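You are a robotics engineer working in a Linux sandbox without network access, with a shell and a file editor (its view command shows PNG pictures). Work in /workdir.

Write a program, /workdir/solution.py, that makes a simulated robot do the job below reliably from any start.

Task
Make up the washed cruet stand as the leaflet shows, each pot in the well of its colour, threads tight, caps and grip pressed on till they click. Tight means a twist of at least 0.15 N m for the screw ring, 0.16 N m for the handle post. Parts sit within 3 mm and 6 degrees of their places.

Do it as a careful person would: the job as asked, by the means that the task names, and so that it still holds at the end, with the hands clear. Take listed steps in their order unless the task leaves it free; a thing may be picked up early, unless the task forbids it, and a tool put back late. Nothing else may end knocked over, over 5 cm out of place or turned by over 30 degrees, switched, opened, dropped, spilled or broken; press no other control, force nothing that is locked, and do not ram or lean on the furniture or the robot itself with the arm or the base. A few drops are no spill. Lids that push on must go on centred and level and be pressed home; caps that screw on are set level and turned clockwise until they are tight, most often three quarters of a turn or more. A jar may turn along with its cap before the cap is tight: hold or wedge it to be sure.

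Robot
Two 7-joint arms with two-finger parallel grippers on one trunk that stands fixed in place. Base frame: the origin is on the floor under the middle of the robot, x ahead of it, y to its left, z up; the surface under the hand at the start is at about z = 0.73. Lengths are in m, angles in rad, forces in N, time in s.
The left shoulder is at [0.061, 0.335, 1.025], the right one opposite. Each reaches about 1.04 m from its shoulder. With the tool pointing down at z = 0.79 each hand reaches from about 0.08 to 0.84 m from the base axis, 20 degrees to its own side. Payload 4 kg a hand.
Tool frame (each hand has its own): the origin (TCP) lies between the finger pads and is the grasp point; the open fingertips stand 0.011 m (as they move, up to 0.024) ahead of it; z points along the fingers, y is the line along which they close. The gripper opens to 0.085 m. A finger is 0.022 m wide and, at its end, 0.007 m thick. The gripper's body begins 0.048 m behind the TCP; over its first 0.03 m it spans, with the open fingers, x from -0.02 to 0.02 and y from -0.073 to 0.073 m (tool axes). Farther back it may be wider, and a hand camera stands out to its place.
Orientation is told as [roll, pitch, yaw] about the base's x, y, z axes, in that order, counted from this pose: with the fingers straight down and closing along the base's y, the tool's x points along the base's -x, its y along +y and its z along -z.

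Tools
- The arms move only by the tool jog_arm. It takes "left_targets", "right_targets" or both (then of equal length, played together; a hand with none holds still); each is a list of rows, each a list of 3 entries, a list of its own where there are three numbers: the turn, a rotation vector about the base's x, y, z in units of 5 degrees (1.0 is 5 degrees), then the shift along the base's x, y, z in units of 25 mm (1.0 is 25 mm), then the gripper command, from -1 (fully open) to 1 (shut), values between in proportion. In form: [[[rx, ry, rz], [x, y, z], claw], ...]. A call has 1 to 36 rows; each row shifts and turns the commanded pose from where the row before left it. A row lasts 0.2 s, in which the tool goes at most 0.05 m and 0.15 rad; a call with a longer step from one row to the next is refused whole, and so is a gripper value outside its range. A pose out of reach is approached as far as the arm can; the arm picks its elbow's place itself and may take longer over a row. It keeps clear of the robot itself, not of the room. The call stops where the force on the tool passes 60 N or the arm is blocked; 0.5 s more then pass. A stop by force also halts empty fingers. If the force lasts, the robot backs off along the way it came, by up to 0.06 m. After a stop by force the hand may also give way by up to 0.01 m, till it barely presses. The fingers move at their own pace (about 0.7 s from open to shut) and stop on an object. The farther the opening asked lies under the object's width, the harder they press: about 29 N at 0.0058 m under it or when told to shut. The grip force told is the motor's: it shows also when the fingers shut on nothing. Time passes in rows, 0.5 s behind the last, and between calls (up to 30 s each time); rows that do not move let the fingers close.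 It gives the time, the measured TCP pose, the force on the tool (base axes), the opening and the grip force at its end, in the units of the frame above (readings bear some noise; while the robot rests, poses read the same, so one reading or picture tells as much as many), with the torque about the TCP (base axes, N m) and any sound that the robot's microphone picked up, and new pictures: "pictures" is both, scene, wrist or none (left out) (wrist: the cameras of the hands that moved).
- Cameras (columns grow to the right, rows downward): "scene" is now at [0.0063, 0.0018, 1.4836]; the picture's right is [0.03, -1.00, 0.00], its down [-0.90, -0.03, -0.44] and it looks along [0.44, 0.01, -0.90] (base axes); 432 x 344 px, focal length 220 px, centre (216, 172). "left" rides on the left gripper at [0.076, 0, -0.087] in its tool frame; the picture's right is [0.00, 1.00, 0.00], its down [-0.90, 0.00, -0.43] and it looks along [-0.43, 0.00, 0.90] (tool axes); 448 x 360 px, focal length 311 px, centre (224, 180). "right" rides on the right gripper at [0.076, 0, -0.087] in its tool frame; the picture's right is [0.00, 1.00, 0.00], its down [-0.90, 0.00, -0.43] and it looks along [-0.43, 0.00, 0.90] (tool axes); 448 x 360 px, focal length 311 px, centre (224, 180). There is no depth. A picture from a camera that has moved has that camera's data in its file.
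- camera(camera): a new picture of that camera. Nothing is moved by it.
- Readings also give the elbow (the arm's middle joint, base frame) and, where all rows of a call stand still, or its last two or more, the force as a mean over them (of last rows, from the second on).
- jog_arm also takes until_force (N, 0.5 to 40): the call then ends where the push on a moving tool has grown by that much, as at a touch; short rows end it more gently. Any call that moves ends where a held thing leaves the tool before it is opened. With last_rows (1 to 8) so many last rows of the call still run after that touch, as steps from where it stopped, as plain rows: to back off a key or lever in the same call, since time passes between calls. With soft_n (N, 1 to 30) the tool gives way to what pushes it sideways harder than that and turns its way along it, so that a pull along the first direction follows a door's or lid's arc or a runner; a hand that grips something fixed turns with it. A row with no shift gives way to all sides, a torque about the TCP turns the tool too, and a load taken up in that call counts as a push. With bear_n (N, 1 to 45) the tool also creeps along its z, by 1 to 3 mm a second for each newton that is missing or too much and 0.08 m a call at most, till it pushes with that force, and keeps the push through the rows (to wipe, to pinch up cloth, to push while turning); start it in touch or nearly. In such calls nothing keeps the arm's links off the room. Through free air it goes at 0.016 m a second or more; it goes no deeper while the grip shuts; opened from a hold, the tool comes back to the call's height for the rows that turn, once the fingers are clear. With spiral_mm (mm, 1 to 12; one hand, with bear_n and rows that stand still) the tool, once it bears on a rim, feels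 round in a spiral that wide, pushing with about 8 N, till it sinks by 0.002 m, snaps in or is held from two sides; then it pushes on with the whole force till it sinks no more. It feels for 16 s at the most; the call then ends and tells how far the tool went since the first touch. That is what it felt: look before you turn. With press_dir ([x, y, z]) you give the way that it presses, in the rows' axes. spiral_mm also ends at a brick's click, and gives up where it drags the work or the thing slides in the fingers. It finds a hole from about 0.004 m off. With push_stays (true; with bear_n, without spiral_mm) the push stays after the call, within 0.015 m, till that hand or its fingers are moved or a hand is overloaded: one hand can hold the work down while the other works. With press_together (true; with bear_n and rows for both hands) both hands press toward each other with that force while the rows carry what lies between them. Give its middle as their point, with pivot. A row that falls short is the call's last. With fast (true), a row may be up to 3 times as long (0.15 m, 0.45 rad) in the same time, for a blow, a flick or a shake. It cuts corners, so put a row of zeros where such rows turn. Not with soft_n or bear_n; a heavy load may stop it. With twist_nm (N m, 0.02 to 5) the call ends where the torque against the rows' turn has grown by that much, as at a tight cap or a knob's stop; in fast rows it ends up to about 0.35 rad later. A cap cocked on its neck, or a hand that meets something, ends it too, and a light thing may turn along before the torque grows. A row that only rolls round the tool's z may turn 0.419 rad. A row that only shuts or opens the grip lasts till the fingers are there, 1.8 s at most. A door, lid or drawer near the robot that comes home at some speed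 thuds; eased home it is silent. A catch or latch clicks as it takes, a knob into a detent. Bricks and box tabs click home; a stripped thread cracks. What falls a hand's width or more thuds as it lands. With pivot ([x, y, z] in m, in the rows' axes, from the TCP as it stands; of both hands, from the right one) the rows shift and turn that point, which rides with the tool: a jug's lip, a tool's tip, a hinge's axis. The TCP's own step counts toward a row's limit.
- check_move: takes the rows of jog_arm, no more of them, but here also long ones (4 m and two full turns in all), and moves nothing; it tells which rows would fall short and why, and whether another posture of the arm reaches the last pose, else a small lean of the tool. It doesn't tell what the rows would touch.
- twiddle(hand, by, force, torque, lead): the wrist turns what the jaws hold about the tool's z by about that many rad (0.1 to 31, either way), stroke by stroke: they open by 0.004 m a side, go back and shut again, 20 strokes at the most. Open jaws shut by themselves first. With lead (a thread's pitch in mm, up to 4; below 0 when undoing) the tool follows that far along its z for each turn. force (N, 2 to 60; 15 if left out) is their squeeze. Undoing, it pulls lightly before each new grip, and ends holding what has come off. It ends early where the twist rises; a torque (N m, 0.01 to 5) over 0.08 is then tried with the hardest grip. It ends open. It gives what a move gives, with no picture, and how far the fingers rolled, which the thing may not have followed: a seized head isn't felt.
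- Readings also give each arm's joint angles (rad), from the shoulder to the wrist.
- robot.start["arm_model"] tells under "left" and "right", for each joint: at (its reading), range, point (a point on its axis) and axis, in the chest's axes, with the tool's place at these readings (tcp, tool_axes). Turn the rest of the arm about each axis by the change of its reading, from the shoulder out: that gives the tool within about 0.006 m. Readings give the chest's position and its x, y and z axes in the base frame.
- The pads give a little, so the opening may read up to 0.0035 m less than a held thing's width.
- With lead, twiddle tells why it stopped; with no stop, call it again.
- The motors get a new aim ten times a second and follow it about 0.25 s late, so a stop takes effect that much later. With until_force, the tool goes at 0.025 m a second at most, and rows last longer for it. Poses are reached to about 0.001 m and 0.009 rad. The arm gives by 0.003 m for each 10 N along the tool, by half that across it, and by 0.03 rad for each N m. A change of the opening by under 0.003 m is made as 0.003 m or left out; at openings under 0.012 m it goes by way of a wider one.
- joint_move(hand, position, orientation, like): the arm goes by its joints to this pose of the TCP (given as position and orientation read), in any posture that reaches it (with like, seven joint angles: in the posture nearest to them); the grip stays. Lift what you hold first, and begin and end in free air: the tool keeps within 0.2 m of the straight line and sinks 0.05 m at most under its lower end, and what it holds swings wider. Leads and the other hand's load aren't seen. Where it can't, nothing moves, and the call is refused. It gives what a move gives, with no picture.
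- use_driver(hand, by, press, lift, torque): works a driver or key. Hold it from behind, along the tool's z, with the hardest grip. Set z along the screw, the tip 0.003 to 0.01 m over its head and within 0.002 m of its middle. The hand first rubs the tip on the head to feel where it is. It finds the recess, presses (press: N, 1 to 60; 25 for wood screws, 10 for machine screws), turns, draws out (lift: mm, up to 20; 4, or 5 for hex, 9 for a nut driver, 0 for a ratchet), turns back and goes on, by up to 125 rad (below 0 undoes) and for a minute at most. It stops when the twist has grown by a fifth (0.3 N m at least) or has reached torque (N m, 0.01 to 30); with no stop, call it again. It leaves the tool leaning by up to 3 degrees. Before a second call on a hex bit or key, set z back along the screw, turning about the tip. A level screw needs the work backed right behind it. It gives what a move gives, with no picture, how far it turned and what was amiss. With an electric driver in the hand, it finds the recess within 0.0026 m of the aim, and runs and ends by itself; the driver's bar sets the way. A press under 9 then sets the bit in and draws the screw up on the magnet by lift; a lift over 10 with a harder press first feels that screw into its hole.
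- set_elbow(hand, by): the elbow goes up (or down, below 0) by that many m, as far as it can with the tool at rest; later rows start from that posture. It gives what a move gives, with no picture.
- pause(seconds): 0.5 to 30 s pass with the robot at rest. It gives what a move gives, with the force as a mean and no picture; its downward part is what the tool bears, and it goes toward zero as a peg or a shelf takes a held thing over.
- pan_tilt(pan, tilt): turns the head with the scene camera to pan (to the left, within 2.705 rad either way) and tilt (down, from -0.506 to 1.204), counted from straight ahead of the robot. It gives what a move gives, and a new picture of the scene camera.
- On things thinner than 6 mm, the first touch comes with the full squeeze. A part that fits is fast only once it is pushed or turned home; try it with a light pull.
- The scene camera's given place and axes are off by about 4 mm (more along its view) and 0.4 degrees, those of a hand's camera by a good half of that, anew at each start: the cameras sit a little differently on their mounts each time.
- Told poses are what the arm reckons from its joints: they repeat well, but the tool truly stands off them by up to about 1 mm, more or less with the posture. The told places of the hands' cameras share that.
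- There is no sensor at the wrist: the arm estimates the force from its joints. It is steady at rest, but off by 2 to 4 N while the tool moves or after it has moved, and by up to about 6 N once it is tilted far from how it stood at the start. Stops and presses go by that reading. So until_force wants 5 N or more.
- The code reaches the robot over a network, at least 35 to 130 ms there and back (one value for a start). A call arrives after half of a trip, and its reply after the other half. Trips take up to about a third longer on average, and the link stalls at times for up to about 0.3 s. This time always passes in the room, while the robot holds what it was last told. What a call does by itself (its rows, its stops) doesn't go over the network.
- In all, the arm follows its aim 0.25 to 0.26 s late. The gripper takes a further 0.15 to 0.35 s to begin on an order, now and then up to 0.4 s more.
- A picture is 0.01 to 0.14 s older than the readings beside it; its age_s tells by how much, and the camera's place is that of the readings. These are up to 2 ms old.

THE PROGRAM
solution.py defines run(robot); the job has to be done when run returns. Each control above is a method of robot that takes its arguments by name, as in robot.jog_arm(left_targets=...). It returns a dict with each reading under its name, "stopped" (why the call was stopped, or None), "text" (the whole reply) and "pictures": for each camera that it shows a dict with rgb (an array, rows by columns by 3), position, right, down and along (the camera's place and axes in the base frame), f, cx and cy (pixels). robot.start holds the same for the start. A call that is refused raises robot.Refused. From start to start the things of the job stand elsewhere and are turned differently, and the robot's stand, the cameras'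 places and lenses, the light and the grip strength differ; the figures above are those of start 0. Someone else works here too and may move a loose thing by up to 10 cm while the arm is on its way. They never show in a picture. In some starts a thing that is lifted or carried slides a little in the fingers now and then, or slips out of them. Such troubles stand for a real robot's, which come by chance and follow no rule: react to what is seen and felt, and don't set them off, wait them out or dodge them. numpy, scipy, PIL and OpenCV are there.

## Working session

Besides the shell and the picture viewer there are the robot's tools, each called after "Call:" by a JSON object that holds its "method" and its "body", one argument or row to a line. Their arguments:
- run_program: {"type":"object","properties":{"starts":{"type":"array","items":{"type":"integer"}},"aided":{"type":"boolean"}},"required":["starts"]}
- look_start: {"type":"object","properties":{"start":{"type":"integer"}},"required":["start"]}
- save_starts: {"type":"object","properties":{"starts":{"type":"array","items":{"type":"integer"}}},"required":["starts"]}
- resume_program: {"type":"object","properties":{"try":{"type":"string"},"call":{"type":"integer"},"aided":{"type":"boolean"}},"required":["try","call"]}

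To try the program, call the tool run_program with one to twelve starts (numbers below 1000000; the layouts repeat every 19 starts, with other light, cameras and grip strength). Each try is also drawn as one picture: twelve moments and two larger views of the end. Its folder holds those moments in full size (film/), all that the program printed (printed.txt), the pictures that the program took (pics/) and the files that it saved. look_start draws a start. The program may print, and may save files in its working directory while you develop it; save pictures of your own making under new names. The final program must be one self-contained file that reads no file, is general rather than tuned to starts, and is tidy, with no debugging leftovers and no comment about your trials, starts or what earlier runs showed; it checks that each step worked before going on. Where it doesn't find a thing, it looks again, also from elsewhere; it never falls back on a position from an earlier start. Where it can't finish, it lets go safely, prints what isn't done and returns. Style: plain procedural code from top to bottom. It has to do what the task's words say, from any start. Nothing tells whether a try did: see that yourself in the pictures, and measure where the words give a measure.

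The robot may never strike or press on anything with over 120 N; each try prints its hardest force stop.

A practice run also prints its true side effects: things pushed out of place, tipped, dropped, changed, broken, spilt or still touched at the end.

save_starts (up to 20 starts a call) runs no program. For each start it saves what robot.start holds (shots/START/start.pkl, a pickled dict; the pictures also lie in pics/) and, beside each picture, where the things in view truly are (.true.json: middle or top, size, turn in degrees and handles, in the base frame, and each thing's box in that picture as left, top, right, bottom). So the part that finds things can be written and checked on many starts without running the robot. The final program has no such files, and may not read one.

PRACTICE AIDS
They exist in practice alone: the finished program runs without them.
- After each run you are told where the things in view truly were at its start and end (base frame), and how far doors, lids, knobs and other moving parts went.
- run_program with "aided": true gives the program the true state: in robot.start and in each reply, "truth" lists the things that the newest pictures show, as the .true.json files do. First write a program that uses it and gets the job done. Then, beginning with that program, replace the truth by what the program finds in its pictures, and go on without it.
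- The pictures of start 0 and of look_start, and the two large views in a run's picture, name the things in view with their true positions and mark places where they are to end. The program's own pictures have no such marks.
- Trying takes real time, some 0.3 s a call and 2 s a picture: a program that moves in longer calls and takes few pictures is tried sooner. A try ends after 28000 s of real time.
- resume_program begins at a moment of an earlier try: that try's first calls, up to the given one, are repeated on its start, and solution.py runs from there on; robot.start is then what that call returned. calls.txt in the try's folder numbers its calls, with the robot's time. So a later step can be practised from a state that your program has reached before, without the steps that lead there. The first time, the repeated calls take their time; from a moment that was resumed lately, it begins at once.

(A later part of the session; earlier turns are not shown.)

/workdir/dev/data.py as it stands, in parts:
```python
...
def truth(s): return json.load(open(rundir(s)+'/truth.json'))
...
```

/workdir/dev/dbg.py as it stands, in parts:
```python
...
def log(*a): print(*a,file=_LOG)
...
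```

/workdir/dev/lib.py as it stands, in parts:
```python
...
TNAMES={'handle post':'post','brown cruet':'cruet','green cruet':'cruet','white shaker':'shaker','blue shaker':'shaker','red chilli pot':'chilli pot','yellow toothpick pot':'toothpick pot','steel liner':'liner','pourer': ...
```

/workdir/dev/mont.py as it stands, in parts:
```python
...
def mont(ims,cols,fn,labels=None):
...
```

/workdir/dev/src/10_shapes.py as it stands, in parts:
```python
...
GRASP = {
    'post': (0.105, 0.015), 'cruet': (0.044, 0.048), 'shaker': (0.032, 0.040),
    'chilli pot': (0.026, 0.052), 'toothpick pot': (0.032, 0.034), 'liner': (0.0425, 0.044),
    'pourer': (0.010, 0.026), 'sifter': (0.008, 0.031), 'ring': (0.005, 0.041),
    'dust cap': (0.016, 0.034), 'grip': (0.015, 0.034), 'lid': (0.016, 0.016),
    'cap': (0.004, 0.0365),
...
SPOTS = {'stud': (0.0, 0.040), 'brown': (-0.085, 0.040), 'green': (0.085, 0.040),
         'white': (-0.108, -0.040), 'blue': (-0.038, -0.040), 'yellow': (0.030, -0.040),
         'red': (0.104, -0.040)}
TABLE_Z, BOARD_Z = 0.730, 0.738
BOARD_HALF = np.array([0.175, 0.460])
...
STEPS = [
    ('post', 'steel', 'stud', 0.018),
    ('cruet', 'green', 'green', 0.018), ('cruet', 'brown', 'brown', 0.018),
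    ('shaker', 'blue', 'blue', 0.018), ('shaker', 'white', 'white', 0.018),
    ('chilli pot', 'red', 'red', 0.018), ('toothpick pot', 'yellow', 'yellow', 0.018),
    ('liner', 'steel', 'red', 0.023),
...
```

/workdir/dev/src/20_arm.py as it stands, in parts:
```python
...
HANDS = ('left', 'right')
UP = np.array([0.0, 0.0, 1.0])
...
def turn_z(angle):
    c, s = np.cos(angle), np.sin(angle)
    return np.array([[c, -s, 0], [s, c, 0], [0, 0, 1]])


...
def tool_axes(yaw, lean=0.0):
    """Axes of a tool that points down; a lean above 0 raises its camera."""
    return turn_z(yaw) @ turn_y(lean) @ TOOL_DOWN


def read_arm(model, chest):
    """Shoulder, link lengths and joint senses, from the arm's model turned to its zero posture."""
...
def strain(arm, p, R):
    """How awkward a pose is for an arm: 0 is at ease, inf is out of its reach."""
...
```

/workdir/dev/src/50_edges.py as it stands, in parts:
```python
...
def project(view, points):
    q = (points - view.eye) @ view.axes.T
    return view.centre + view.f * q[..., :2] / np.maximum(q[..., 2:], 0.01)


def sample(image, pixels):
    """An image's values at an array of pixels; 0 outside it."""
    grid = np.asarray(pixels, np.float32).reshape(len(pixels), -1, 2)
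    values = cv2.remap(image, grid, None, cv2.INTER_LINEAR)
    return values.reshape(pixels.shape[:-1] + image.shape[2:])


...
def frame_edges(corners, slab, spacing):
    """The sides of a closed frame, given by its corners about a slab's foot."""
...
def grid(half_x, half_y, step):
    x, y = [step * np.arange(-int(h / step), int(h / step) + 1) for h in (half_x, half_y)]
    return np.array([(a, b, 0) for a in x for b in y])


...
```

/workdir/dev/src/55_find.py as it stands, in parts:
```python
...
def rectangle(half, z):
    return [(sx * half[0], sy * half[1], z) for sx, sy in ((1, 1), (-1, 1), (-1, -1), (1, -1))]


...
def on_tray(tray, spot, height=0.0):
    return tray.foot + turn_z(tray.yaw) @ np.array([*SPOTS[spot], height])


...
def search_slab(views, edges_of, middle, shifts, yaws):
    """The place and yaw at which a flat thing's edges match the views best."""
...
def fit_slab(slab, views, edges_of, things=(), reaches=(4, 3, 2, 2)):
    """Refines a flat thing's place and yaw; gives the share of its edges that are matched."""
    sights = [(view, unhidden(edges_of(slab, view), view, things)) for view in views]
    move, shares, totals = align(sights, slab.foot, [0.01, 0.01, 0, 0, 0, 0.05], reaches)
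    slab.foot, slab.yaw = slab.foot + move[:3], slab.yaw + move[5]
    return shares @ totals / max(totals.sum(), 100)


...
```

```bash
cd /workdir && cat dev/src/50_edges.py dev/src/55_find.py dev/lib.py dev/t_furn.py dev/data.py dev/build.py dev/dbg.py
```

```text
# ---------------------------------------------------------------------------------------------
# Laying models on pictures. A model's edges are arrays (points, tangents, weights).
# ---------------------------------------------------------------------------------------------

def make_view(picture, camera, opening=None):
    """Prepares a picture: the direction and strength of its edges, and where the fingers are."""
    image = cv2.GaussianBlur(picture['rgb'].astype(np.float32), (0, 0), 0.9)
    gx, gy = cv2.Sobel(image, -1, 1, 0) / 8, cv2.Sobel(image, -1, 0, 1) / 8
    xx, yy, xy = (gx * gx).sum(axis=2), (gy * gy).sum(axis=2), (gx * gy).sum(axis=2)
    free = np.zeros(xx.shape, np.float32)
    free[2:-2, 2:-2] = 1
    centre = np.array([picture['cx'], picture['cy']]) - 0.5
    if opening is not None:
        axes = np.array([(0, 1, 0), (-LENS_ALONG[2], 0, LENS_ALONG[0]), LENS_ALONG])
        for block in finger_blocks(opening):
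            q = (block - LENS) @ axes.T
            blot(free, centre + picture['f'] * q[:, :2] / q[:, 2:], 3)
    energy = xx + yy + 12 + 3 * np.median((xx + yy)[free > 0])
    field = np.dstack([(xx - yy) / energy, 2 * xy / energy, np.ones_like(free)]) * free[..., None]
    told = np.array(picture['position']), np.array([picture[k] for k in ('right', 'down', 'along')])
    return SimpleNamespace(camera=camera, image=image, field=field, free=free, told=told,
                           soft=cv2.GaussianBlur(field, (0, 0), 1.3), eye=told[0], axes=told[1],
                           f=picture['f'], centre=centre, board=None)


def finger_blocks(opening):
    """Corners of the blocks that the fingers fill in their camera's picture (tool frame)."""
    half, tip = opening / 2, tip_reach(opening)
    pad = [(x, half + y, tip - z) for x in (-0.011, 0.011)
           for y, z in ((0, 0), (0.0075, 0), (0.014, 0.009), (0.015, 0.04), (0, 0.038))]
    link = [(x, half + y, tip - z) for x in (-0.018, 0.018)
            for y, z in ((0.002, 0.04), (0.012, 0.03), (0.035, 0.042), (0.05, 0.065),
                         (-0.002 - half / 4, 0.07))]
    return [np.array(block) * [1, side, 1] for block in (pad, link) for side in (1, -1)]


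def blot(mask, pixels, margin):
    """Clears the hull of some pixels, and a margin round it."""
    hull = cv2.convexHull(np.round(np.clip(pixels, -5000, 5000)).astype(np.int32))
    cv2.fillConvexPoly(mask, hull, 0)
    cv2.polylines(mask, [hull], True, 0, 2 * margin)


def remount(view, mount):
    """Corrects a view by its camera's shift and turn on the mount (in the camera's axes)."""
    view.eye = view.told[0] + mount[:3] @ view.told[1]
    view.axes = turn(mount[3:]).T @ view.told[1]


def project(view, points):
    q = (points - view.eye) @ view.axes.T
    return view.centre + view.f * q[..., :2] / np.maximum(q[..., 2:], 0.01)


def sample(image, pixels):
    """An image's values at an array of pixels; 0 outside it."""
    grid = np.asarray(pixels, np.float32).reshape(len(pixels), -1, 2)
    values = cv2.remap(image, grid, None, cv2.INTER_LINEAR)
    return values.reshape(pixels.shape[:-1] + image.shape[2:])


@lru_cache(maxsize=None)
def solid(shape):
    """A profile filled in at 4 pixels to the mm, a little shrunk."""
    filled = np.zeros((700, 160), np.uint8)
    cv2.fillPoly(filled, [np.round(np.array(PROFILES[shape]) * 4).astype(np.int32) + [0, 8]], 1)
    return cv2.erode(filled, np.ones((3, 3)), borderType=cv2.BORDER_REPLICATE)


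@lru_cache(maxsize=None)
def outline(shape, polar, distance):
    """A shape's edges in its own frame, as seen from an eye in its x-z plane."""
    profile = np.array(PROFILES[shape], float)
    eye = 1000 * (HEIGHT[shape] / 2 * UP + distance * turn_y(polar) @ UP)
    sides = np.diff(profile, axis=0)
    lengths, sides = np.hypot(*sides.T), unit(sides)
    marks = []
    for (r, z), before, after in zip(profile[1:], sides, sides[1:]):
        a = np.linspace(0, 2 * np.pi, max(8, int(np.pi * r)), endpoint=False)
        faces = [dz * (eye[0] * np.cos(a) - r) - dr * (eye[2] - z) > 0
                 for dr, dz in (before, after)]
        rim = (faces[0] != faces[1]) & (before[0] * after[1] > before[1] * after[0])
        crease = faces[0] & faces[1] & (before @ after < 0.8)
        marks += [(r, z, t, -np.sin(t), np.cos(t), 0, w)
                  for t, w in zip(a, rim + 0.6 * crease) if w > 0]
    for (r, z), (dr, dz), length in zip(profile, sides, lengths):
        if dz > 0.05 and abs(dz * r + dr * (eye[2] - z)) < dz * eye[0]:
            a = np.arccos((dz * r + dr * (eye[2] - z)) / (dz * eye[0]))
            marks += [(r + dr * s, z + dz * s, t, dr * np.cos(t), dr * np.sin(t), dz, 1)
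                      for t in (a, -a) for s in np.arange(1, length, 2)]
    marks = np.array(marks)
    r, z, a = marks[:, :3].T
    points, tangents = np.c_[r * np.cos(a), r * np.sin(a), z], marks[:, 3:6]
    sight = unit(eye - points)
    rays = points[:, None] + sight[:, None] * np.arange(1.0, 80, 1.5)[:, None]
    inside = sample(solid(shape), 4 * np.dstack([np.hypot(rays[..., 0], rays[..., 1]),
                                                 rays[..., 2] + 2]))
    weights = marks[:, 6] * np.linalg.norm(np.cross(sight, tangents), axis=1)
    shows = ~inside.any(axis=1)
    return points[shows] / 1000, tangents[shows], weights[shows]


def round_edges(thing, view):
    to_eye = view.eye - thing.foot - thing.axis * HEIGHT[thing.shape] / 2
    x = unit(to_eye - thing.axis * (thing.axis @ to_eye) + 1e-7)
    frame = np.array([x, np.cross(thing.axis, x), thing.axis])
    polar = (np.floor(angle_between(unit(to_eye), thing.axis) / 0.06) + 0.5) * 0.06
    distance = 1.5 ** np.round(np.log(np.linalg.norm(to_eye)) / np.log(1.5))
    points, tangents, weights = outline(thing.shape, min(polar, 3.1), distance)
    return thing.foot + points @ frame, tangents @ frame, weights


def joined(edges):
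    return tuple(np.concatenate(arrays) for arrays in zip(*edges))


def frame_edges(corners, slab, spacing):
    """The sides of a closed frame, given by its corners about a slab's foot."""
    corners = slab.foot + np.array(corners) @ turn_z(slab.yaw).T
    edges = []
    for a, b in zip(corners, np.roll(corners, -1, axis=0)):
        points = np.linspace(a, b, int(np.linalg.norm(b - a) / spacing) + 2)[1:-1]
        edges.append((points, np.tile(unit(b - a), (len(points), 1)), np.ones(len(points))))
    return joined(edges)


def unhidden(edges, view, things):
    """Those of the edges that none of the things stands in front of."""
    points = edges[0]
    shows = sample(view.free, project(view, points)) > 0.9
    for thing in things:
        start, way = points - thing.foot, view.eye - points
        height, rise = start @ thing.axis, way @ thing.axis + 1e-9
        start, way = start - np.outer(height, thing.axis), way - np.outer(rise, thing.axis)
        nearest = -(start * way).sum(axis=1) / ((way * way).sum(axis=1) + 1e-12)
        for r, lo, hi in drums(thing.shape):
            ends = np.clip(np.sort([(lo - height) / rise, (hi - height) / rise], axis=0), 0.015, 1)
            passing = start + way * np.clip(nearest, *ends)[:, None]
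            shows &= (ends[0] == ends[1]) | ((passing ** 2).sum(axis=1) > (r + 0.001) ** 2)
    return tuple(a[shows] for a in edges)


def normals(view, points, tangents):
    """Pixels of edge points, the edges' normals there, and those in the edge field's terms."""
    pixels = project(view, points)
    t = unit(project(view, points + 1e-4 * tangents) - pixels)
    n = np.c_[t[:, 1], -t[:, 0]]
    return pixels, n, np.c_[n[:, 0] ** 2 - n[:, 1] ** 2, 2 * n[:, 0] * n[:, 1]]


def scan(view, edges, shifts):
    """How well the edges match the picture at each of many shifts."""
    points, tangents, weights = edges
    pattern = np.c_[normals(view, points, tangents)[2], np.full(len(points), -0.25)]
    q = ((points - view.eye) @ view.axes.T).astype(np.float32)
    s = (shifts @ view.axes.T).astype(np.float32)
    scale = np.float32(view.f) / np.maximum(s[:, 2:] + q[:, 2], np.float32(0.01))
    u, v = [(s[:, k:k + 1] + q[:, k]) * scale + np.float32(view.centre[k]) for k in (0, 1)]
    found = cv2.remap(view.soft, u, v, cv2.INTER_NEAREST).reshape(len(shifts), -1)
    return found @ (pattern * weights[:, None]).astype(np.float32).ravel()


def grid(half_x, half_y, step):
    x, y = [step * np.arange(-int(h / step), int(h / step) + 1) for h in (half_x, half_y)]
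    return np.array([(a, b, 0) for a in x for b in y])


def edge_offsets(view, points, tangents, reach):
    """Looks across each edge point for the picture's edge. Gives how many pixels off it lies,
    how clear it is, and how the point's pixel goes across the edge per metre of shift."""
    pixels, n, pattern = normals(view, points, tangents)
    steps = np.arange(-reach - 1, reach + 1.1, 0.5)
    line = pixels[:, None] + n[:, None] * steps[:, None]
    values = sample(view.image, line)
    slope = np.linalg.norm(values[:, 2:] - values[:, :-2], axis=2)
    clear = np.maximum(0, (sample(view.field, line[:, 2:-2])[..., :2] * pattern[:, None]).sum(2))
    a, b, c = slope[:, :-2], slope[:, 1:-1], slope[:, 2:]
    clear *= (b >= a) & (b > c)
    offsets = steps[2:-2] + 0.25 * np.clip((a - c) / np.minimum(a - 2 * b + c, -1e-6), -1, 1)
    best = np.arange(len(points)), np.argmax(
        clear * b ** 0.3 * np.exp(-(steps[2:-2] / reach) ** 2), axis=1)
    q = (points - view.eye) @ view.axes.T
    pull = np.c_[n, -(n * q[:, :2]).sum(axis=1) / q[:, 2]] @ view.axes * view.f / q[:, 2:]
    return offsets[best], clear[best], pull


def robust_step(rows, offsets, weights, spread, sofar, reach):
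    """One step of a fit that keeps near its start by the given spreads and heeds no outliers."""
    step = np.zeros(len(spread))
    for softness in (reach, reach / 2, reach / 3):
        w = weights / (1 + ((offsets - rows @ step) / softness) ** 2) / 2
        step = np.linalg.solve(rows.T @ (rows * w[:, None]) + np.diag(spread ** -2.0),
                               rows.T @ (w * offsets) - sofar / spread ** 2)
    return step


def align(sights, pivot, spread, reaches):
    """The shift and the turn about the pivot that lay edges on their pictures; sights are pairs
    of a view and edges. Also gives each view's share of edges matched, and their weight."""
    move, spread = np.zeros(6), np.array(spread) + 1e-7
    sights = [(view, edges) for view, edges in sights if len(edges[0]) > 3]
    if not sights:
        return move, np.zeros(0), np.zeros(0)
    for reach in reaches + (None,):
        R, found = turn(move[3:]), []
        for view, (points, tangents, weights) in sights:
            arms = (points - pivot) @ R.T
            offsets, clear, pull = edge_offsets(view, pivot + move[:3] + arms, tangents @ R.T,
                                                reach or 2)
            found.append((np.c_[pull, np.cross(arms, pull)], offsets, clear * weights))
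        if reach:
            move += robust_step(*joined(found), spread, move, reach)
    totals = np.array([edges[2].sum() for _, edges in sights])
    matched = [clear @ np.exp(-(offsets / 1.4) ** 2) for _, offsets, clear in found]
    return move, matched / totals, totals

# ---------------------------------------------------------------------------------------------
# Finding the board, the leaflet and the tray
# ---------------------------------------------------------------------------------------------

def rectangle(half, z):
    return [(sx * half[0], sy * half[1], z) for sx, sy in ((1, 1), (-1, 1), (-1, -1), (1, -1))]


def board_edges(board, view):
    return frame_edges(rectangle(BOARD_HALF, BOARD_Z - TABLE_Z), board, 0.015)


def leaflet_corners():
    return [(LEAFLET_LEAN * k, side * LEAFLET_HALF, LEAFLET_HEIGHT * k)
            for k, side in ((0, 1), (0, -1), (1, -1), (1, 1))]


def leaflet_edges(leaflet, view):
    return frame_edges(leaflet_corners(), leaflet, 0.012)


def on_tray(tray, spot, height=0.0):
    return tray.foot + turn_z(tray.yaw) @ np.array([*SPOTS[spot], height])


def tray_edges(tray, view):
    """The rims of the wells, and the plate's upper edges where they stand out from the board."""
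    plate = frame_edges(rectangle(TRAY_HALF, TRAY_TOP), tray, 0.004)
    away = (np.cross(plate[1], UP) * (view.eye - plate[0])).sum(axis=1) < 0
    rims = [round_edges(SimpleNamespace(shape=spot, foot=on_tray(tray, spot), axis=UP), view)
            for spot in SPOTS]
    points, tangents, weights = joined(rims)
    top = points[:, 2] > tray.foot[2] + WELL_RIM - 0.001
    return joined([tuple(a[away] for a in plate), (points[top], tangents[top], weights[top])])


def thinned(edges, count):
    every = max(1, len(edges[0]) // count)
    return edges[0][::every], edges[1][::every], every * edges[2][::every]


def search_slab(views, edges_of, middle, shifts, yaws):
    """The place and yaw at which a flat thing's edges match the views best."""
    best = None
    for yaw in yaws:
        slab = SimpleNamespace(foot=middle, yaw=yaw)
        scores = sum(scan(view, thinned(edges_of(slab, view), 120), shifts) for view in views)
        if best is None or scores.max() > best[0]:
            best = scores.max(), SimpleNamespace(foot=middle + shifts[scores.argmax()], yaw=yaw)
    return best[1]


def fit_slab(slab, views, edges_of, things=(), reaches=(4, 3, 2, 2)):
    """Refines a flat thing's place and yaw; gives the share of its edges that are matched."""
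    sights = [(view, unhidden(edges_of(slab, view), view, things)) for view in views]
    move, shares, totals = align(sights, slab.foot, [0.01, 0.01, 0, 0, 0, 0.05], reaches)
    slab.foot, slab.yaw = slab.foot + move[:3], slab.yaw + move[5]
    return shares @ totals / max(totals.sum(), 100)


def find_furniture(job, view):
    """Board, leaflet and tray in the head's picture; gives whether all three showed."""
    job.board = search_slab([view], board_edges, np.array([0.52, 0.03, TABLE_Z]),
                            grid(0.25, 0.4, 0.006), np.linspace(-0.12, 0.12, 9))
    job.leaflet = search_slab([view], leaflet_edges, job.board.foot + [0.25, 0, 0],
                              grid(0.12, 0.3, 0.006), np.linspace(-0.4, 0.4, 21))
    job.tray = search_slab([view], tray_edges, np.array([*job.board.foot[:2], BOARD_Z]),
                           grid(0.15, 0.33, 0.006), np.arange(80) * np.pi / 40)
    return [fit_slab(job.board, [view], board_edges), fit_slab(job.leaflet, [view], leaflet_edges),
            fit_slab(job.tray, [view], tray_edges)]
# loads the final-style sources as one namespace for offline work
import glob as _g, sys as _s
_s.path.insert(0,'/workdir/dev')
exec(compile(''.join(open(f).read() for f in sorted(_g.glob('/workdir/dev/src/*.py'))),'solution','exec'))
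import data, pickle, json, time
from mont import mont, gam
TNAMES={'handle post':'post','brown cruet':'cruet','green cruet':'cruet','white shaker':'shaker','blue shaker':'shaker','red chilli pot':'chilli pot','yellow toothpick pot':'toothpick pot','steel liner':'liner','pourer':'pourer','sifter':'sifter','screw ring':'ring','dust cap':'dust cap','wooden grip':'grip','red lid':'lid','yellow cap':'cap'}
from lib import *
for s in range(19):
    T=data.truth(s); L=data.log(s); job=SimpleNamespace(); t0=time.time()
    v=make_view(L[0]['pic'],'scene'); q=find_furniture(job,v)
    g=lambda n:[t for t in T if n in t['name']][0]
    b,l,t=g('board'),g('leaf'),g('tray'); ly=np.radians(l['yaw']+90); lf=np.array(l['centre'])+turn_z(ly)@[-.0965,0,0]
    print(s,np.round(q,2),'board',np.round((job.board.foot-b['centre'])[:2]*1000),round(np.degrees(job.board.yaw),1),'leaf',np.round((job.leaflet.foot-lf)[:2]*1000),round(np.degrees(job.leaflet.yaw-ly),1),'tray',np.round((job.tray.foot-t['centre'])[:2]*1000),round(np.degrees(wrap(job.tray.yaw-np.radians(t['yaw']))),1),'%.1fs'%(time.time()-t0))
from base import *
import glob
def rundir(s): return glob.glob(f'/workdir/runs/00[56]_start{s}')[0]
def truth(s): return json.load(open(rundir(s)+'/truth.json'))
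def log(s): return pickle.load(open(rundir(s)+'/log.pkl','rb'))
import glob,sys
# usage: build.py [extra files appended]; without extras -> the clean final program
s=''.join(open(f).read() for f in sorted(glob.glob('/workdir/dev/src/*.py')))
for f in sys.argv[1:]: s+='\n'+open(f).read()
open('/workdir/solution.py','w').write(s.rstrip('\n')+'\n')
# ---- development logging (not part of the final program)
import sys as _sys, pickle as _pickle, time as _time, json as _json
_LOG=open('out.txt','w',buffering=1); _N=[0]; _PICS=[]
def log(*a): print(*a,file=_LOG)
_ask=ask
def ask(job,tool,**k):
    t0=_time.time()
    try: r=_ask(job,tool,**k)
    except job.robot.Refused as e:
        log('   REFUSED',tool,e); raise
    if tool!='check_move': _N[0]+=1
    hs=[h for h in HANDS if h+'_targets' in k or k.get('hand')==h]
    known=('time','left_','right_','chest','head','left j','right j','pictures')
    extra=[l.replace("; the commanded pose now lies on the row's line, as far along as the tool got",'') for l in r['text'].split('\n') if l and not l.startswith(known)]
    opts={a:b for a,b in k.items() if not a.endswith('targets') and a not in('hand','position','orientation','like')}
    s=' '.join('%s n%d p%s o%s F%s M%s w%.1f q%s'%(h[0],len(k.get(h+'_targets',[])),r[h+'_position'],r[h+'_orientation'],r[h+'_wrist_force'],r[h+'_moment'],r[h+'_gripper_width']*1000,np.round(r[h+'_joint angles'],1).tolist()) for h in hs).replace(', ',' ')
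    log('   #%d %.0fs %s'%(_N[0],job.now['time'],tool if tool!='jog_arm' else ''),s,opts or '',extra or '')
    for c,p in (r.get('pictures') or {}).items():
        with open('pics.pkl','ab') as f: _pickle.dump(dict(n=_N[0],cam=c,pic=p,truth=r.get('truth'),r={a:b for a,b in job.now.items() if a not in('pictures','truth','text')}),f)
    return r
```

```bash
cd /workdir && cat dev/mont.py dev/expbase.py && rm -f view/*.png && python3 -c "
import sys; sys.path.insert(0,'dev')
from lib import *
L=data.log(1); print([(e['tag'],e['cam']) for e in L]); print(json.dumps(data.truth(1))[:2500])
im=cv2.resize(L[0]['pic']['rgb'],None,fx=2.5,fy=2.5,interpolation=cv2.INTER_CUBIC); cv2.imwrite('view/a.png',im[...,::-1])
"
```

```text
import numpy as np, cv2
from PIL import Image
def mont(ims,cols,fn,labels=None):
    h=max(i.shape[0] for i in ims); w=max(i.shape[1] for i in ims); rows=(len(ims)+cols-1)//cols
    W=np.zeros((rows*h,cols*w,3),np.uint8)
    for k,i in enumerate(ims):
        i=np.ascontiguousarray(i).copy()
        if i.ndim==2: i=np.dstack([i]*3)
        if labels: cv2.putText(i,str(labels[k]),(2,12),cv2.FONT_HERSHEY_SIMPLEX,0.42,(255,255,0),1,cv2.LINE_AA)
        W[k//cols*h:k//cols*h+i.shape[0],k%cols*w:k%cols*w+i.shape[1]]=i
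    Image.fromarray(W).save(fn)
def gam(i,g=0.6): return (255*(i/255.)**g).astype(np.uint8)
NAMES={'handle post':'post','brown cruet':'cruet','green cruet':'cruet','white shaker':'shaker','blue shaker':'shaker','red chilli pot':'chilli pot','yellow toothpick pot':'toothpick pot','steel liner':'liner','pourer':'pourer','sifter':'sifter','screw ring':'ring','dust cap':'dust cap','wooden grip':'grip','red lid':'lid','yellow cap':'cap'}
def mkjob(robot,layout):
    s=robot.start; import glob
    T=_json.load(open(glob.glob(f'/workdir/runs/00[56]_start{layout}')[0]+'/truth.json'))
    am=_pickle.load(open(f'/workdir/shots/{layout}/start.pkl','rb'))['arm_model']
    job=SimpleNamespace(robot=robot,now=s,aim={},claw={h:FULL_OPEN for h in HANDS},held={h:None for h in HANDS},parts=[])
    job.arms={h:read_arm(am[h],np.array(s['chest position'])) for h in HANDS}
    for h in HANDS: job.aim[h]=pose(job,h)
    for t in T:
        c=np.array(t['centre'])
        if t['name'] in NAMES: job.parts.append(SimpleNamespace(name=t['name'],shape=NAMES[t['name']],foot=np.array([c[0],c[1],BOARD_Z]),axis=UP,done=False))
        elif 'tray' in t['name']: job.tray=SimpleNamespace(foot=np.array([c[0],c[1],BOARD_Z]),yaw=np.radians(t['yaw']))
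        elif 'board' in t['name']: job.board=SimpleNamespace(foot=np.array([c[0],c[1],TABLE_Z]),yaw=0.)
        else: job.leaflet=SimpleNamespace(foot=np.array([c[0],c[1],TABLE_Z]),yaw=np.radians(t['yaw']+90))
    return job
def bestyaw(job,h,p,w,ign,prefer=None):
    best=[]
    for yaw in np.arange(0,2*np.pi,np.pi/18):
        R=tool_axes(yaw); st=max(strain(job.arms[h],p,R),strain(job.arms[h],p+0.12*UP,R))
        if st==np.inf: continue
        g=room(job,hand_at(p,R,w),ign)
        best.append((st-min(g,0.012)*300+0.2*np.linalg.norm(turn_vector(R@job.aim[h][1].T)),yaw,g))
    return min(best)[1:] if best else None
def pick(job,part):
    h='left' if part.foot[1]>job.board.foot[1] else 'right'; tip,w=GRASP[part.shape]
    park(job,'left' if h=='right' else 'right')
    p=part.foot+UP*(tip+tip_reach(w)); y,g=bestyaw(job,h,p,w+0.014,[part]); log('PICK',part.name,h,'room %.3f'%g)
    job.claw[h]=w+0.014; travel(job,h,p+UP*(HEIGHT[part.shape]-tip+0.015),tool_axes(y)); go(job,h,p,step=0.02)
    set_fingers(job,h,0); p,R=pose(job,h)
    part.grip_foot=np.array([0,0,(R.T@(part.foot-p))[2]]); part.grip_axis=-UP; part.foot=None; job.held[h]=part
    return h
def over(job,h,part,spot,z,clear=0.02,off=(0,0)):
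    foot=job.tray.foot+turn_z(job.tray.yaw)@np.array([*SPOTS[spot],z])+[*off,0]; p=foot+UP*part.grip_foot[2]
    y,g=bestyaw(job,h,p,GRASP[part.shape][1]+0.008,[q for q in job.parts if q.foot is not None and np.linalg.norm((q.foot-foot)[:2])<0.01]); log('PLACE',part.name,'room %.3f'%g,'tcp home z %.4f'%p[2])
    travel(job,h,p+UP*clear,tool_axes(y),pictures='wrist'); return foot,p
def level(job,h,part,t=''): log('  ',t,'foot z mm %.1f'%((pose(job,h)[0][2]-part.grip_foot[2]-BOARD_Z)*1000))
def release(job,h,part,foot):
    set_fingers(job,h,GRASP[part.shape][1]+0.008); part.foot=foot; part.done=True; job.held[h]=None
    r=shift(job,h,UP*(HEIGHT[part.shape]-GRASP[part.shape][0]+0.04),pictures='wrist')
[('scene', 'scene'), ('survey', 'right'), ('survey', 'left'), ('survey', 'right'), ('survey', 'left'), ('survey', 'right'), ('survey', 'left'), ('survey', 'right'), ('survey', 'left'), ('survey', 'right'), ('survey', 'left'), ('survey', 'right'), ('survey', 'left')]
[{"name": "cruet tray", "centre": [0.624, -0.025, 0.755], "size": [0.29, 0.16, 0.034], "yaw": -75.0, "tilt": 0, "foot_top_z": [0.738, 0.772]}, {"name": "brown cruet", "centre": [0.502, 0.272, 0.783], "size": [0.048, 0.048, 0.09], "yaw": 67.0, "tilt": 0, "foot_top_z": [0.738, 0.828]}, {"name": "pourer", "centre": [0.609, 0.237, 0.754], "size": [0.026, 0.026, 0.032], "yaw": 95.0, "tilt": 0, "foot_top_z": [0.738, 0.77]}, {"name": "green cruet", "centre": [0.671, 0.231, 0.783], "size": [0.048, 0.048, 0.09], "yaw": 119.0, "tilt": 0, "foot_top_z": [0.738, 0.828]}, {"name": "pourer", "centre": [0.395, 0.252, 0.754], "size": [0.026, 0.026, 0.032], "yaw": -178.0, "tilt": 0, "foot_top_z": [0.738, 0.77]}, {"name": "white shaker", "centre": [0.425, -0.125, 0.771], "size": [0.04, 0.04, 0.066], "yaw": -114.0, "tilt": 0, "foot_top_z":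 [0.738, 0.804]}, {"name": "sifter", "centre": [0.382, -0.239, 0.745], "size": [0.031, 0.031, 0.015], "yaw": 167.0, "tilt": 0, "foot_top_z": [0.738, 0.753]}, {"name": "blue shaker", "centre": [0.391, -0.368, 0.771], "size": [0.04, 0.04, 0.066], "yaw": -162.0, "tilt": 0, "foot_top_z": [0.738, 0.804]}, {"name": "sifter", "centre": [0.481, -0.24, 0.745], "size": [0.031, 0.031, 0.015], "yaw": 12.0, "tilt": 0, "foot_top_z": [0.738, 0.753]}, {"name": "red chilli pot", "centre": [0.722, 0.393, 0.76], "size": [0.052, 0.052, 0.044], "yaw": -171.0, "tilt": 0, "foot_top_z": [0.738, 0.782]}, {"name": "steel liner", "centre": [0.674, 0.306, 0.764], "size": [0.044, 0.044, 0.052], "yaw": 113.0, "tilt": 0, "foot_top_z": [0.738, 0.79]}, {"name": "red lid", "centre": [0.495, 0.445, 0.752], "size": [0.048, 0.048, 0.028], "yaw": 33.0, "tilt": 0, "foot_top_z": [0.738, 0.766]}, {"name": "yellow toothpick pot", "centre": [0.635, -0.464, 0.768], "size": [0.034, 0.034, 0.06], "yaw": -39.0, "tilt": 0, "foot_top_z": [0.738, 0.798]}, {"name": "dust cap", "centre": [0.615, 0.437, 0.757], "size": [0.034, 0.034, 0.038], "yaw": -90.0, "tilt": 0, "foot_top_z": [0.738, 0.776]}, {"name": "dust cap", "centre": [0.416, 0.081, 0.757], "size": [0.034, 0.034, 0.038], "yaw": 43.0, "tilt": 0, "foot_top_z": [0.738, 0.776]}, {"name": "screw ring", "centre": [0.649, -0.29, 0.748], "size": [0.041, 0.041, 0.02], "yaw": 51.0, "tilt": 0, "foot_top_z": [0.738, 0.757]}, {"name": "screw ring", "centre": [0.57, -0.477, 0.746], "size": [0.041, 0.041, 0.02], "yaw": 0.0, "tilt": 19, "foot_top_z": [0.73, 0.761]}, {"name": "yellow cap", "centre": [0.467, -0.466, 0.745], "size": [0.037, 0.037, 0.015
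```

View /workdir/view/a.png

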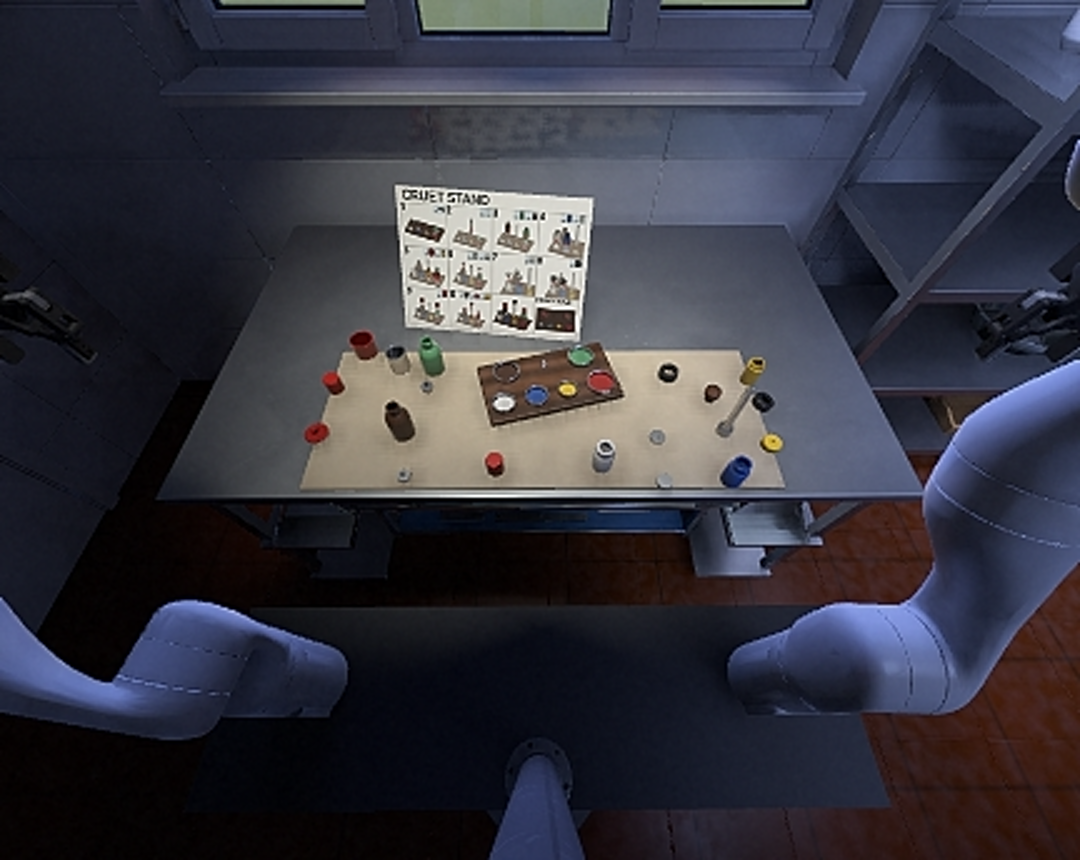

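```bash
cd /workdir && python3 - <<'E'
s=open('dev/src/55_find.py').read()
a=s.index('def find_furniture')
s=s[:a]+'''def search_board(view):
    """The board is the patch of its size that is warmer in colour than the table round it."""
    warmth = np.log((view.image[..., 0] + 6) / (view.image[..., 2] + 6))
    middle = SimpleNamespace(foot=np.array([0.52, 0.03, TABLE_Z]), yaw=0.0)
    points, tangents, _ = frame_edges(rectangle(BOARD_HALF, 0.004), middle, 0.04)
    shifts, inward = grid(0.25, 0.4, 0.008), 0.012 * np.cross(UP, tangents)
    inner, outer = [sample(warmth, project(view, shifts[:, None] + points + side * inward))
                    for side in (1, -1)]
    scores = np.clip(inner - outer, -0.2, 0.2).sum(axis=1)
    return search_slab([view], board_edges, middle.foot + shifts[scores.argmax()],
                       grid(0.012, 0.03, 0.003), np.linspace(-0.12, 0.12, 13))


def find_furniture(job, view):
    """Board, leaflet and tray in the head's picture; gives whether all three showed."""
    job.board = search_board(view)
    job.leaflet = search_slab([view], leaflet_edges, job.board.foot + [0.25, 0, 0],
                              grid(0.12, 0.3, 0.006), np.linspace(-0.4, 0.4, 21))
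    job.tray = search_slab([view], tray_edges, np.array([*job.board.foot[:2], BOARD_Z]),
                           grid(0.15, 0.33, 0.006), np.arange(80) * np.pi / 40)
    return [fit_slab(job.board, [view], board_edges), fit_slab(job.leaflet, [view], leaflet_edges),
            fit_slab(job.tray, [view], tray_edges)]
'''
open('dev/src/55_find.py','w').write(s)
E
python3 dev/t_furn.py
cat >> dev/lib.py <<'E'
COL={'handle post':'steel','brown cruet':'brown','green cruet':'green','white shaker':'white','blue shaker':'blue','red chilli pot':'red','yellow toothpick pot':'yellow','steel liner':'steel','pourer':'steel','sifter':'steel','screw ring':'black','dust cap':'red','wooden grip':'brown','red lid':'red','yellow cap':'yellow'}
def truejob(s):
    T=data.truth(s); st=pickle.load(open(f'/workdir/shots/{s}/start.pkl','rb'))
    job=SimpleNamespace(now=st,parts=[],held={h:None for h in HANDS},aim={})
    job.arms={h:read_arm(st['arm_model'][h],np.array(st['chest position'])) for h in HANDS}
    for t in T:
        c=np.array(t['centre'])
        if t['name'] in TNAMES: pass
        elif 'tray' in t['name']: job.tray=SimpleNamespace(foot=np.array([c[0],c[1],BOARD_Z]),yaw=np.radians(t['yaw']))
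        elif 'board' in t['name']: job.board=SimpleNamespace(foot=np.array([c[0],c[1],TABLE_Z]),yaw=0.)
        else:
            ly=np.radians(t['yaw']+90); job.leaflet=SimpleNamespace(foot=np.array([c[0],c[1],TABLE_Z])+turn_z(ly)@[-.0965,0,0],yaw=ly)
    return job
E
cat > dev/t_reach.py <<'E'
from lib import *
for s in range(19):
    job=truejob(s); out=[]
    for spot in SPOTS:
        r=[]
        for h in HANDS:
            zs=[z+GRASP[sh][0]+0.022 for sh,c,sp,z in STEPS if sp==spot]
            worst=0
            for z in zs+[0.27]:
                p=on_tray(job.tray,spot,z); worst=max(worst,min(strain(job.arms[h],p,tool_axes(y)) for y in np.arange(0,6.28,.3)))
            r.append('%s%.2f:%s'%(h[0],np.linalg.norm((p-job.arms[h].shoulder)[:2]),'X' if worst==np.inf else '%.1f'%worst))
        out.append(spot[:2]+' '+'/'.join(r))
    print(s,' '.join(out))
E
python3 dev/t_reach.py
```

```text
0 [0.71 0.82 0.73] board [1. 7.] 0.5 leaf [11.  7.] 0.6 tray [1. 7.] 0.3 0.5s
1 [0.53 0.92 0.6 ] board [-26.   5.] 0.1 leaf [-11.   5.] -0.5 tray [-15.   5.] 0.8 0.6s
2 [0.66 0.95 0.67] board [-4.  0.] 0.1 leaf [ 1. -3.] -0.0 tray [-4. -2.] 0.8 0.5s
3 [0.73 0.76 0.68] board [5. 6.] -0.2 leaf [15.  1.] -0.4 tray [4. 4.] -0.2 0.5s
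4 [0.76 0.94 0.69] board [-0.  5.] 0.1 leaf [5. 5.] 0.6 tray [-2.  3.] -0.3 0.5s
5 [0.65 0.95 0.69] board [-7. -2.] -0.6 leaf [-1. -5.] -0.6 tray [-6. -4.] -0.5 0.5s
6 [0.78 0.91 0.71] board [-5. -2.] -0.7 leaf [ 4. -2.] -0.7 tray [-4. -2.] -0.2 0.5s
7 [0.75 0.96 0.68] board [4. 2.] -0.5 leaf [8. 0.] -1.0 tray [ 2. -1.] -0.2 0.5s
8 [0.67 0.93 0.68] board [-9. -1.] -0.2 leaf [-7.  3.] -0.1 tray [-9.  2.] -0.2 0.5s
9 [0.63 0.94 0.69] board [-3.  0.] 0.1 leaf [ 1. -4.] 0.2 tray [-1. -7.] -0.2 0.5s
10 [0.76 0.95 0.67] board [-1. -6.] 0.5 leaf [ 7. -2.] 0.1 tray [-1. -4.] 0.7 0.5s
11 [0.75 0.92 0.71] board [0. 2.] -0.2 leaf [4. 1.] -0.5 tray [-5.  0.] -0.4 0.5s
12 [0.53 0.71 0.69] board [ 5. -2.] -2.2 leaf [24.  3.] -0.9 tray [11. -1.] -0.5 0.5s
13 [0.77 0.88 0.7 ] board [-3. 12.] 0.3 leaf [ 4. 13.] -0.1 tray [-3. 12.] -0.1 0.5s
14 [0.55 0.95 0.69] board [-13.   7.] 0.2 leaf [ 7. 11.] 0.2 tray [ 1. 10.] 0.6 0.5s
15 [0.52 0.95 0.69] board [-6. -7.] 0.8 leaf [ 4. -4.] -0.3 tray [-1. -5.] -0.3 0.5s
16 [0.69 0.82 0.66] board [-3.  5.] -0.2 leaf [9. 6.] 0.3 tray [-2.  4.] 0.5 0.5s
17 [0.72 0.87 0.69] board [-1.  8.] -0.6 leaf [7. 9.] -1.0 tray [-1.  7.] -0.3 0.5s
18 [0.72 0.83 0.68] board [13.  0.] 0.1 leaf [22.  2.] -0.7 tray [11.  0.] -0.1 0.5s
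0 st l0.57:0.0/r0.56:0.0 br l0.52:0.0/r0.61:0.0 gr l0.62:0.0/r0.51:0.0 wh l0.44:0.0/r0.57:0.0 bl l0.48:0.0/r0.52:0.0 ye l0.53:0.0/r0.47:0.0 re l0.58:0.0/r0.43:0.0
1 st l0.70:X/r0.68:X br l0.64:0.1/r0.71:X gr l0.76:X/r0.67:X wh l0.56:0.0/r0.64:0.2 bl l0.61:0.0/r0.62:0.0 ye l0.67:X/r0.60:0.0 re l0.73:X/r0.59:0.0
2 st l0.61:0.0/r0.53:0.0 br l0.57:0.0/r0.58:0.0 gr l0.67:X/r0.49:0.0 wh l0.49:0.0/r0.54:0.0 bl l0.53:0.0/r0.49:0.0 ye l0.57:0.0/r0.45:0.0 re l0.63:0.0/r0.41:0.0
3 st l0.60:0.0/r0.53:0.0 br l0.55:0.0/r0.58:0.0 gr l0.66:0.5/r0.49:0.0 wh l0.47:0.0/r0.53:0.0 bl l0.51:0.0/r0.49:0.0 ye l0.56:0.0/r0.44:0.0 re l0.62:0.0/r0.41:0.0
4 st l0.38:0.0/r0.60:0.0 br l0.43:0.0/r0.54:0.0 gr l0.34:0.0/r0.67:X wh l0.51:0.0/r0.58:0.0 bl l0.47:0.0/r0.63:0.0 ye l0.44:0.0/r0.67:X re l0.41:0.0/r0.73:X
5 st l0.56:0.0/r0.68:X br l0.47:0.0/r0.65:0.3 gr l0.64:0.2/r0.72:X wh l0.46:0.0/r0.57:0.0 bl l0.52:0.0/r0.59:0.0 ye l0.59:0.0/r0.62:0.0 re l0.67:X/r0.66:0.7
6 st l0.54:0.0/r0.59:0.0 br l0.50:0.0/r0.64:0.2 gr l0.59:0.0/r0.54:0.0 wh l0.41:0.0/r0.61:0.0 bl l0.45:0.0/r0.55:0.0 ye l0.49:0.0/r0.51:0.0 re l0.54:0.0/r0.46:0.0
7 st l0.47:0.0/r0.58:0.0 br l0.43:0.0/r0.65:0.3 gr l0.52:0.0/r0.53:0.0 wh l0.35:0.0/r0.62:0.0 bl l0.38:0.0/r0.56:0.0 ye l0.42:0.0/r0.51:0.0 re l0.47:0.0/r0.45:0.0
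8 st l0.53:0.0/r0.52:0.0 br l0.48:0.0/r0.57:0.0 gr l0.59:0.0/r0.47:0.0 wh l0.40:0.0/r0.54:0.0 bl l0.44:0.0/r0.48:0.0 ye l0.49:0.0/r0.44:0.0 re l0.55:0.0/r0.39:0.0
9 st l0.36:0.0/r0.51:0.0 br l0.31:0.0/r0.58:0.0 gr l0.43:0.0/r0.44:0.0 wh l0.23:X/r0.57:0.0 bl l0.28:0.2/r0.51:0.0 ye l0.33:0.0/r0.45:0.0 re l0.40:0.0/r0.38:0.0
10 st l0.61:0.0/r0.60:0.0 br l0.56:0.0/r0.65:0.2 gr l0.66:0.5/r0.55:0.0 wh l0.48:0.0/r0.60:0.0 bl l0.52:0.0/r0.56:0.0 ye l0.56:0.0/r0.51:0.0 re l0.62:0.0/r0.47:0.0
11 st l0.69:X/r0.68:X br l0.65:0.4/r0.73:X gr l0.74:X/r0.65:0.2 wh l0.57:0.0/r0.68:X bl l0.60:0.0/r0.63:0.1 ye l0.64:0.2/r0.60:0.0 re l0.69:X/r0.57:0.0
12 st l0.57:0.0/r0.56:0.0 br l0.52:0.0/r0.61:0.0 gr l0.62:0.0/r0.51:0.0 wh l0.44:0.0/r0.57:0.0 bl l0.48:0.0/r0.52:0.0 ye l0.53:0.0/r0.47:0.0 re l0.58:0.0/r0.43:0.0
13 st l0.51:0.0/r0.45:0.0 br l0.58:0.0/r0.41:0.0 gr l0.45:0.0/r0.51:0.0 wh l0.64:0.2/r0.47:0.0 bl l0.59:0.0/r0.50:0.0 ye l0.54:0.0/r0.53:0.0 re l0.50:0.0/r0.58:0.0
14 st l0.71:X/r0.57:0.0 br l0.64:0.2/r0.59:0.0 gr l0.78:X/r0.57:0.0 wh l0.57:0.0/r0.52:0.0 bl l0.63:0.1/r0.50:0.0 ye l0.69:X/r0.49:0.0 re l0.76:X/r0.49:0.0
15 st l0.43:0.0/r0.66:0.5 br l0.40:0.0/r0.73:X gr l0.46:0.0/r0.59:0.0 wh l0.32:0.0/r0.71:X bl l0.34:0.0/r0.65:0.3 ye l0.37:0.0/r0.59:0.0 re l0.41:0.0/r0.53:0.0
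16 st l0.58:0.0/r0.73:X br l0.56:0.0/r0.79:X gr l0.62:0.0/r0.67:X wh l0.48:0.0/r0.75:X bl l0.50:0.0/r0.70:X ye l0.52:0.0/r0.65:0.3 re l0.56:0.0/r0.60:0.0
17 st l0.54:0.0/r0.59:0.0 br l0.50:0.0/r0.64:0.2 gr l0.59:0.0/r0.54:0.0 wh l0.41:0.0/r0.61:0.0 bl l0.45:0.0/r0.55:0.0 ye l0.49:0.0/r0.51:0.0 re l0.54:0.0/r0.46:0.0
18 st l0.56:0.0/r0.49:0.0 br l0.51:0.0/r0.54:0.0 gr l0.63:0.0/r0.44:0.0 wh l0.43:0.0/r0.50:0.0 bl l0.48:0.0/r0.45:0.0 ye l0.53:0.0/r0.40:0.0 re l0.59:0.0/r0.36:0.0
```

```bash
cd /workdir && rm -f view/*.png && python3 -c "
import sys; sys.path.insert(0,'dev')
from lib import *
L=data.log(11)
for e in L[1:]: print(e['cam'],np.round(e['pic']['position'],2),np.round(e['pic']['along'],2),e['r'][e['cam']+'_gripper_width'],e['r'][e['cam']+'_orientation'])
mont([e['pic']['rgb'] for e in L[1:]],4,'view/a.png')
print([ (t['name'],t['tilt'],t['yaw'],t['centre'],t['foot_top_z']) for t in data.truth(11) if t['tilt']>2])
L=pickle.load(open('runs/008_start8/log.pkl','rb'))
for e in L: print(e['tag'],e['cam'],np.round(e['pic']['position'],2),np.round(e['pic']['along'],2))
"
```

```text
right [ 0.33 -0.07  1.09] [ 0.56 -0.   -0.83] 0.085 [0.004, -0.15, -0.004]
left [0.32 0.47 1.09] [ 0.56 -0.01 -0.83] 0.085 [-0.005, -0.15, -0.003]
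right [ 0.33 -0.25  1.09] [ 0.56 -0.   -0.83] 0.085 [-0.006, -0.15, 0.003]
left [0.32 0.29 1.09] [ 0.56  0.   -0.83] 0.085 [0.007, -0.153, -0.005]
right [ 0.32 -0.43  1.09] [ 0.56 -0.   -0.83] 0.085 [-0.002, -0.15, 0.002]
left [0.32 0.11 1.09] [ 0.56  0.   -0.83] 0.085 [0.002, -0.152, 0.007]
right [ 0.52 -0.43  1.09] [ 0.56 -0.   -0.83] 0.085 [0.0, -0.152, 0.002]
left [0.52 0.11 1.09] [ 0.56 -0.   -0.83] 0.085 [0.0, -0.15, -0.004]
right [ 0.53 -0.25  1.09] [ 0.56  0.   -0.83] 0.085 [0.004, -0.147, -0.003]
left [0.52 0.29 1.09] [ 0.56 -0.   -0.83] 0.085 [-0.004, -0.147, 0.004]
right [ 0.52 -0.07  1.09] [ 0.56 -0.   -0.83] 0.085 [-0.002, -0.152, -0.002]
left [0.52 0.47 1.09] [ 0.56 -0.   -0.83] 0.085 [0.0, -0.15, 0.002]
[('green cruet', 92, 179.0, [0.631, 0.522, 0.753], [0.72, 0.785]), ('pourer', 124, 175.0, [0.457, 0.491, 0.741], [0.72, 0.763]), ('screw ring', 17, 171.0, [0.619, -0.479, 0.745], [0.729, 0.761])]
tray left [ 0.49 -0.08  1.02] [-0.31  0.3  -0.9 ]
tray left [0.49 0.03 0.99] [-0.37 -0.22 -0.9 ]
tray left [0.4  0.09 1.02] [ 0.07 -0.42 -0.9 ]
tray left [0.4  0.09 0.94] [ 0.1  -0.59 -0.8 ]
tray left [ 0.38 -0.08  0.99] [ 0.21  0.38 -0.9 ]
tray left [0.32 0.   1.02] [ 0.43 -0.05 -0.9 ]
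tray right [0.49 0.06 1.03] [-0.32 -0.29 -0.9 ]
tray right [0.38 0.06 0.99] [ 0.19 -0.39 -0.9 ]
tray right [ 0.32 -0.02  1.03] [ 0.43  0.04 -0.9 ]
tray right [ 0.32 -0.02  0.94] [ 0.6   0.05 -0.8 ]
tray right [ 0.49 -0.05  0.99] [-0.37  0.23 -0.9 ]
tray right [ 0.4  -0.11  1.03] [ 0.09  0.42 -0.9 ]
```

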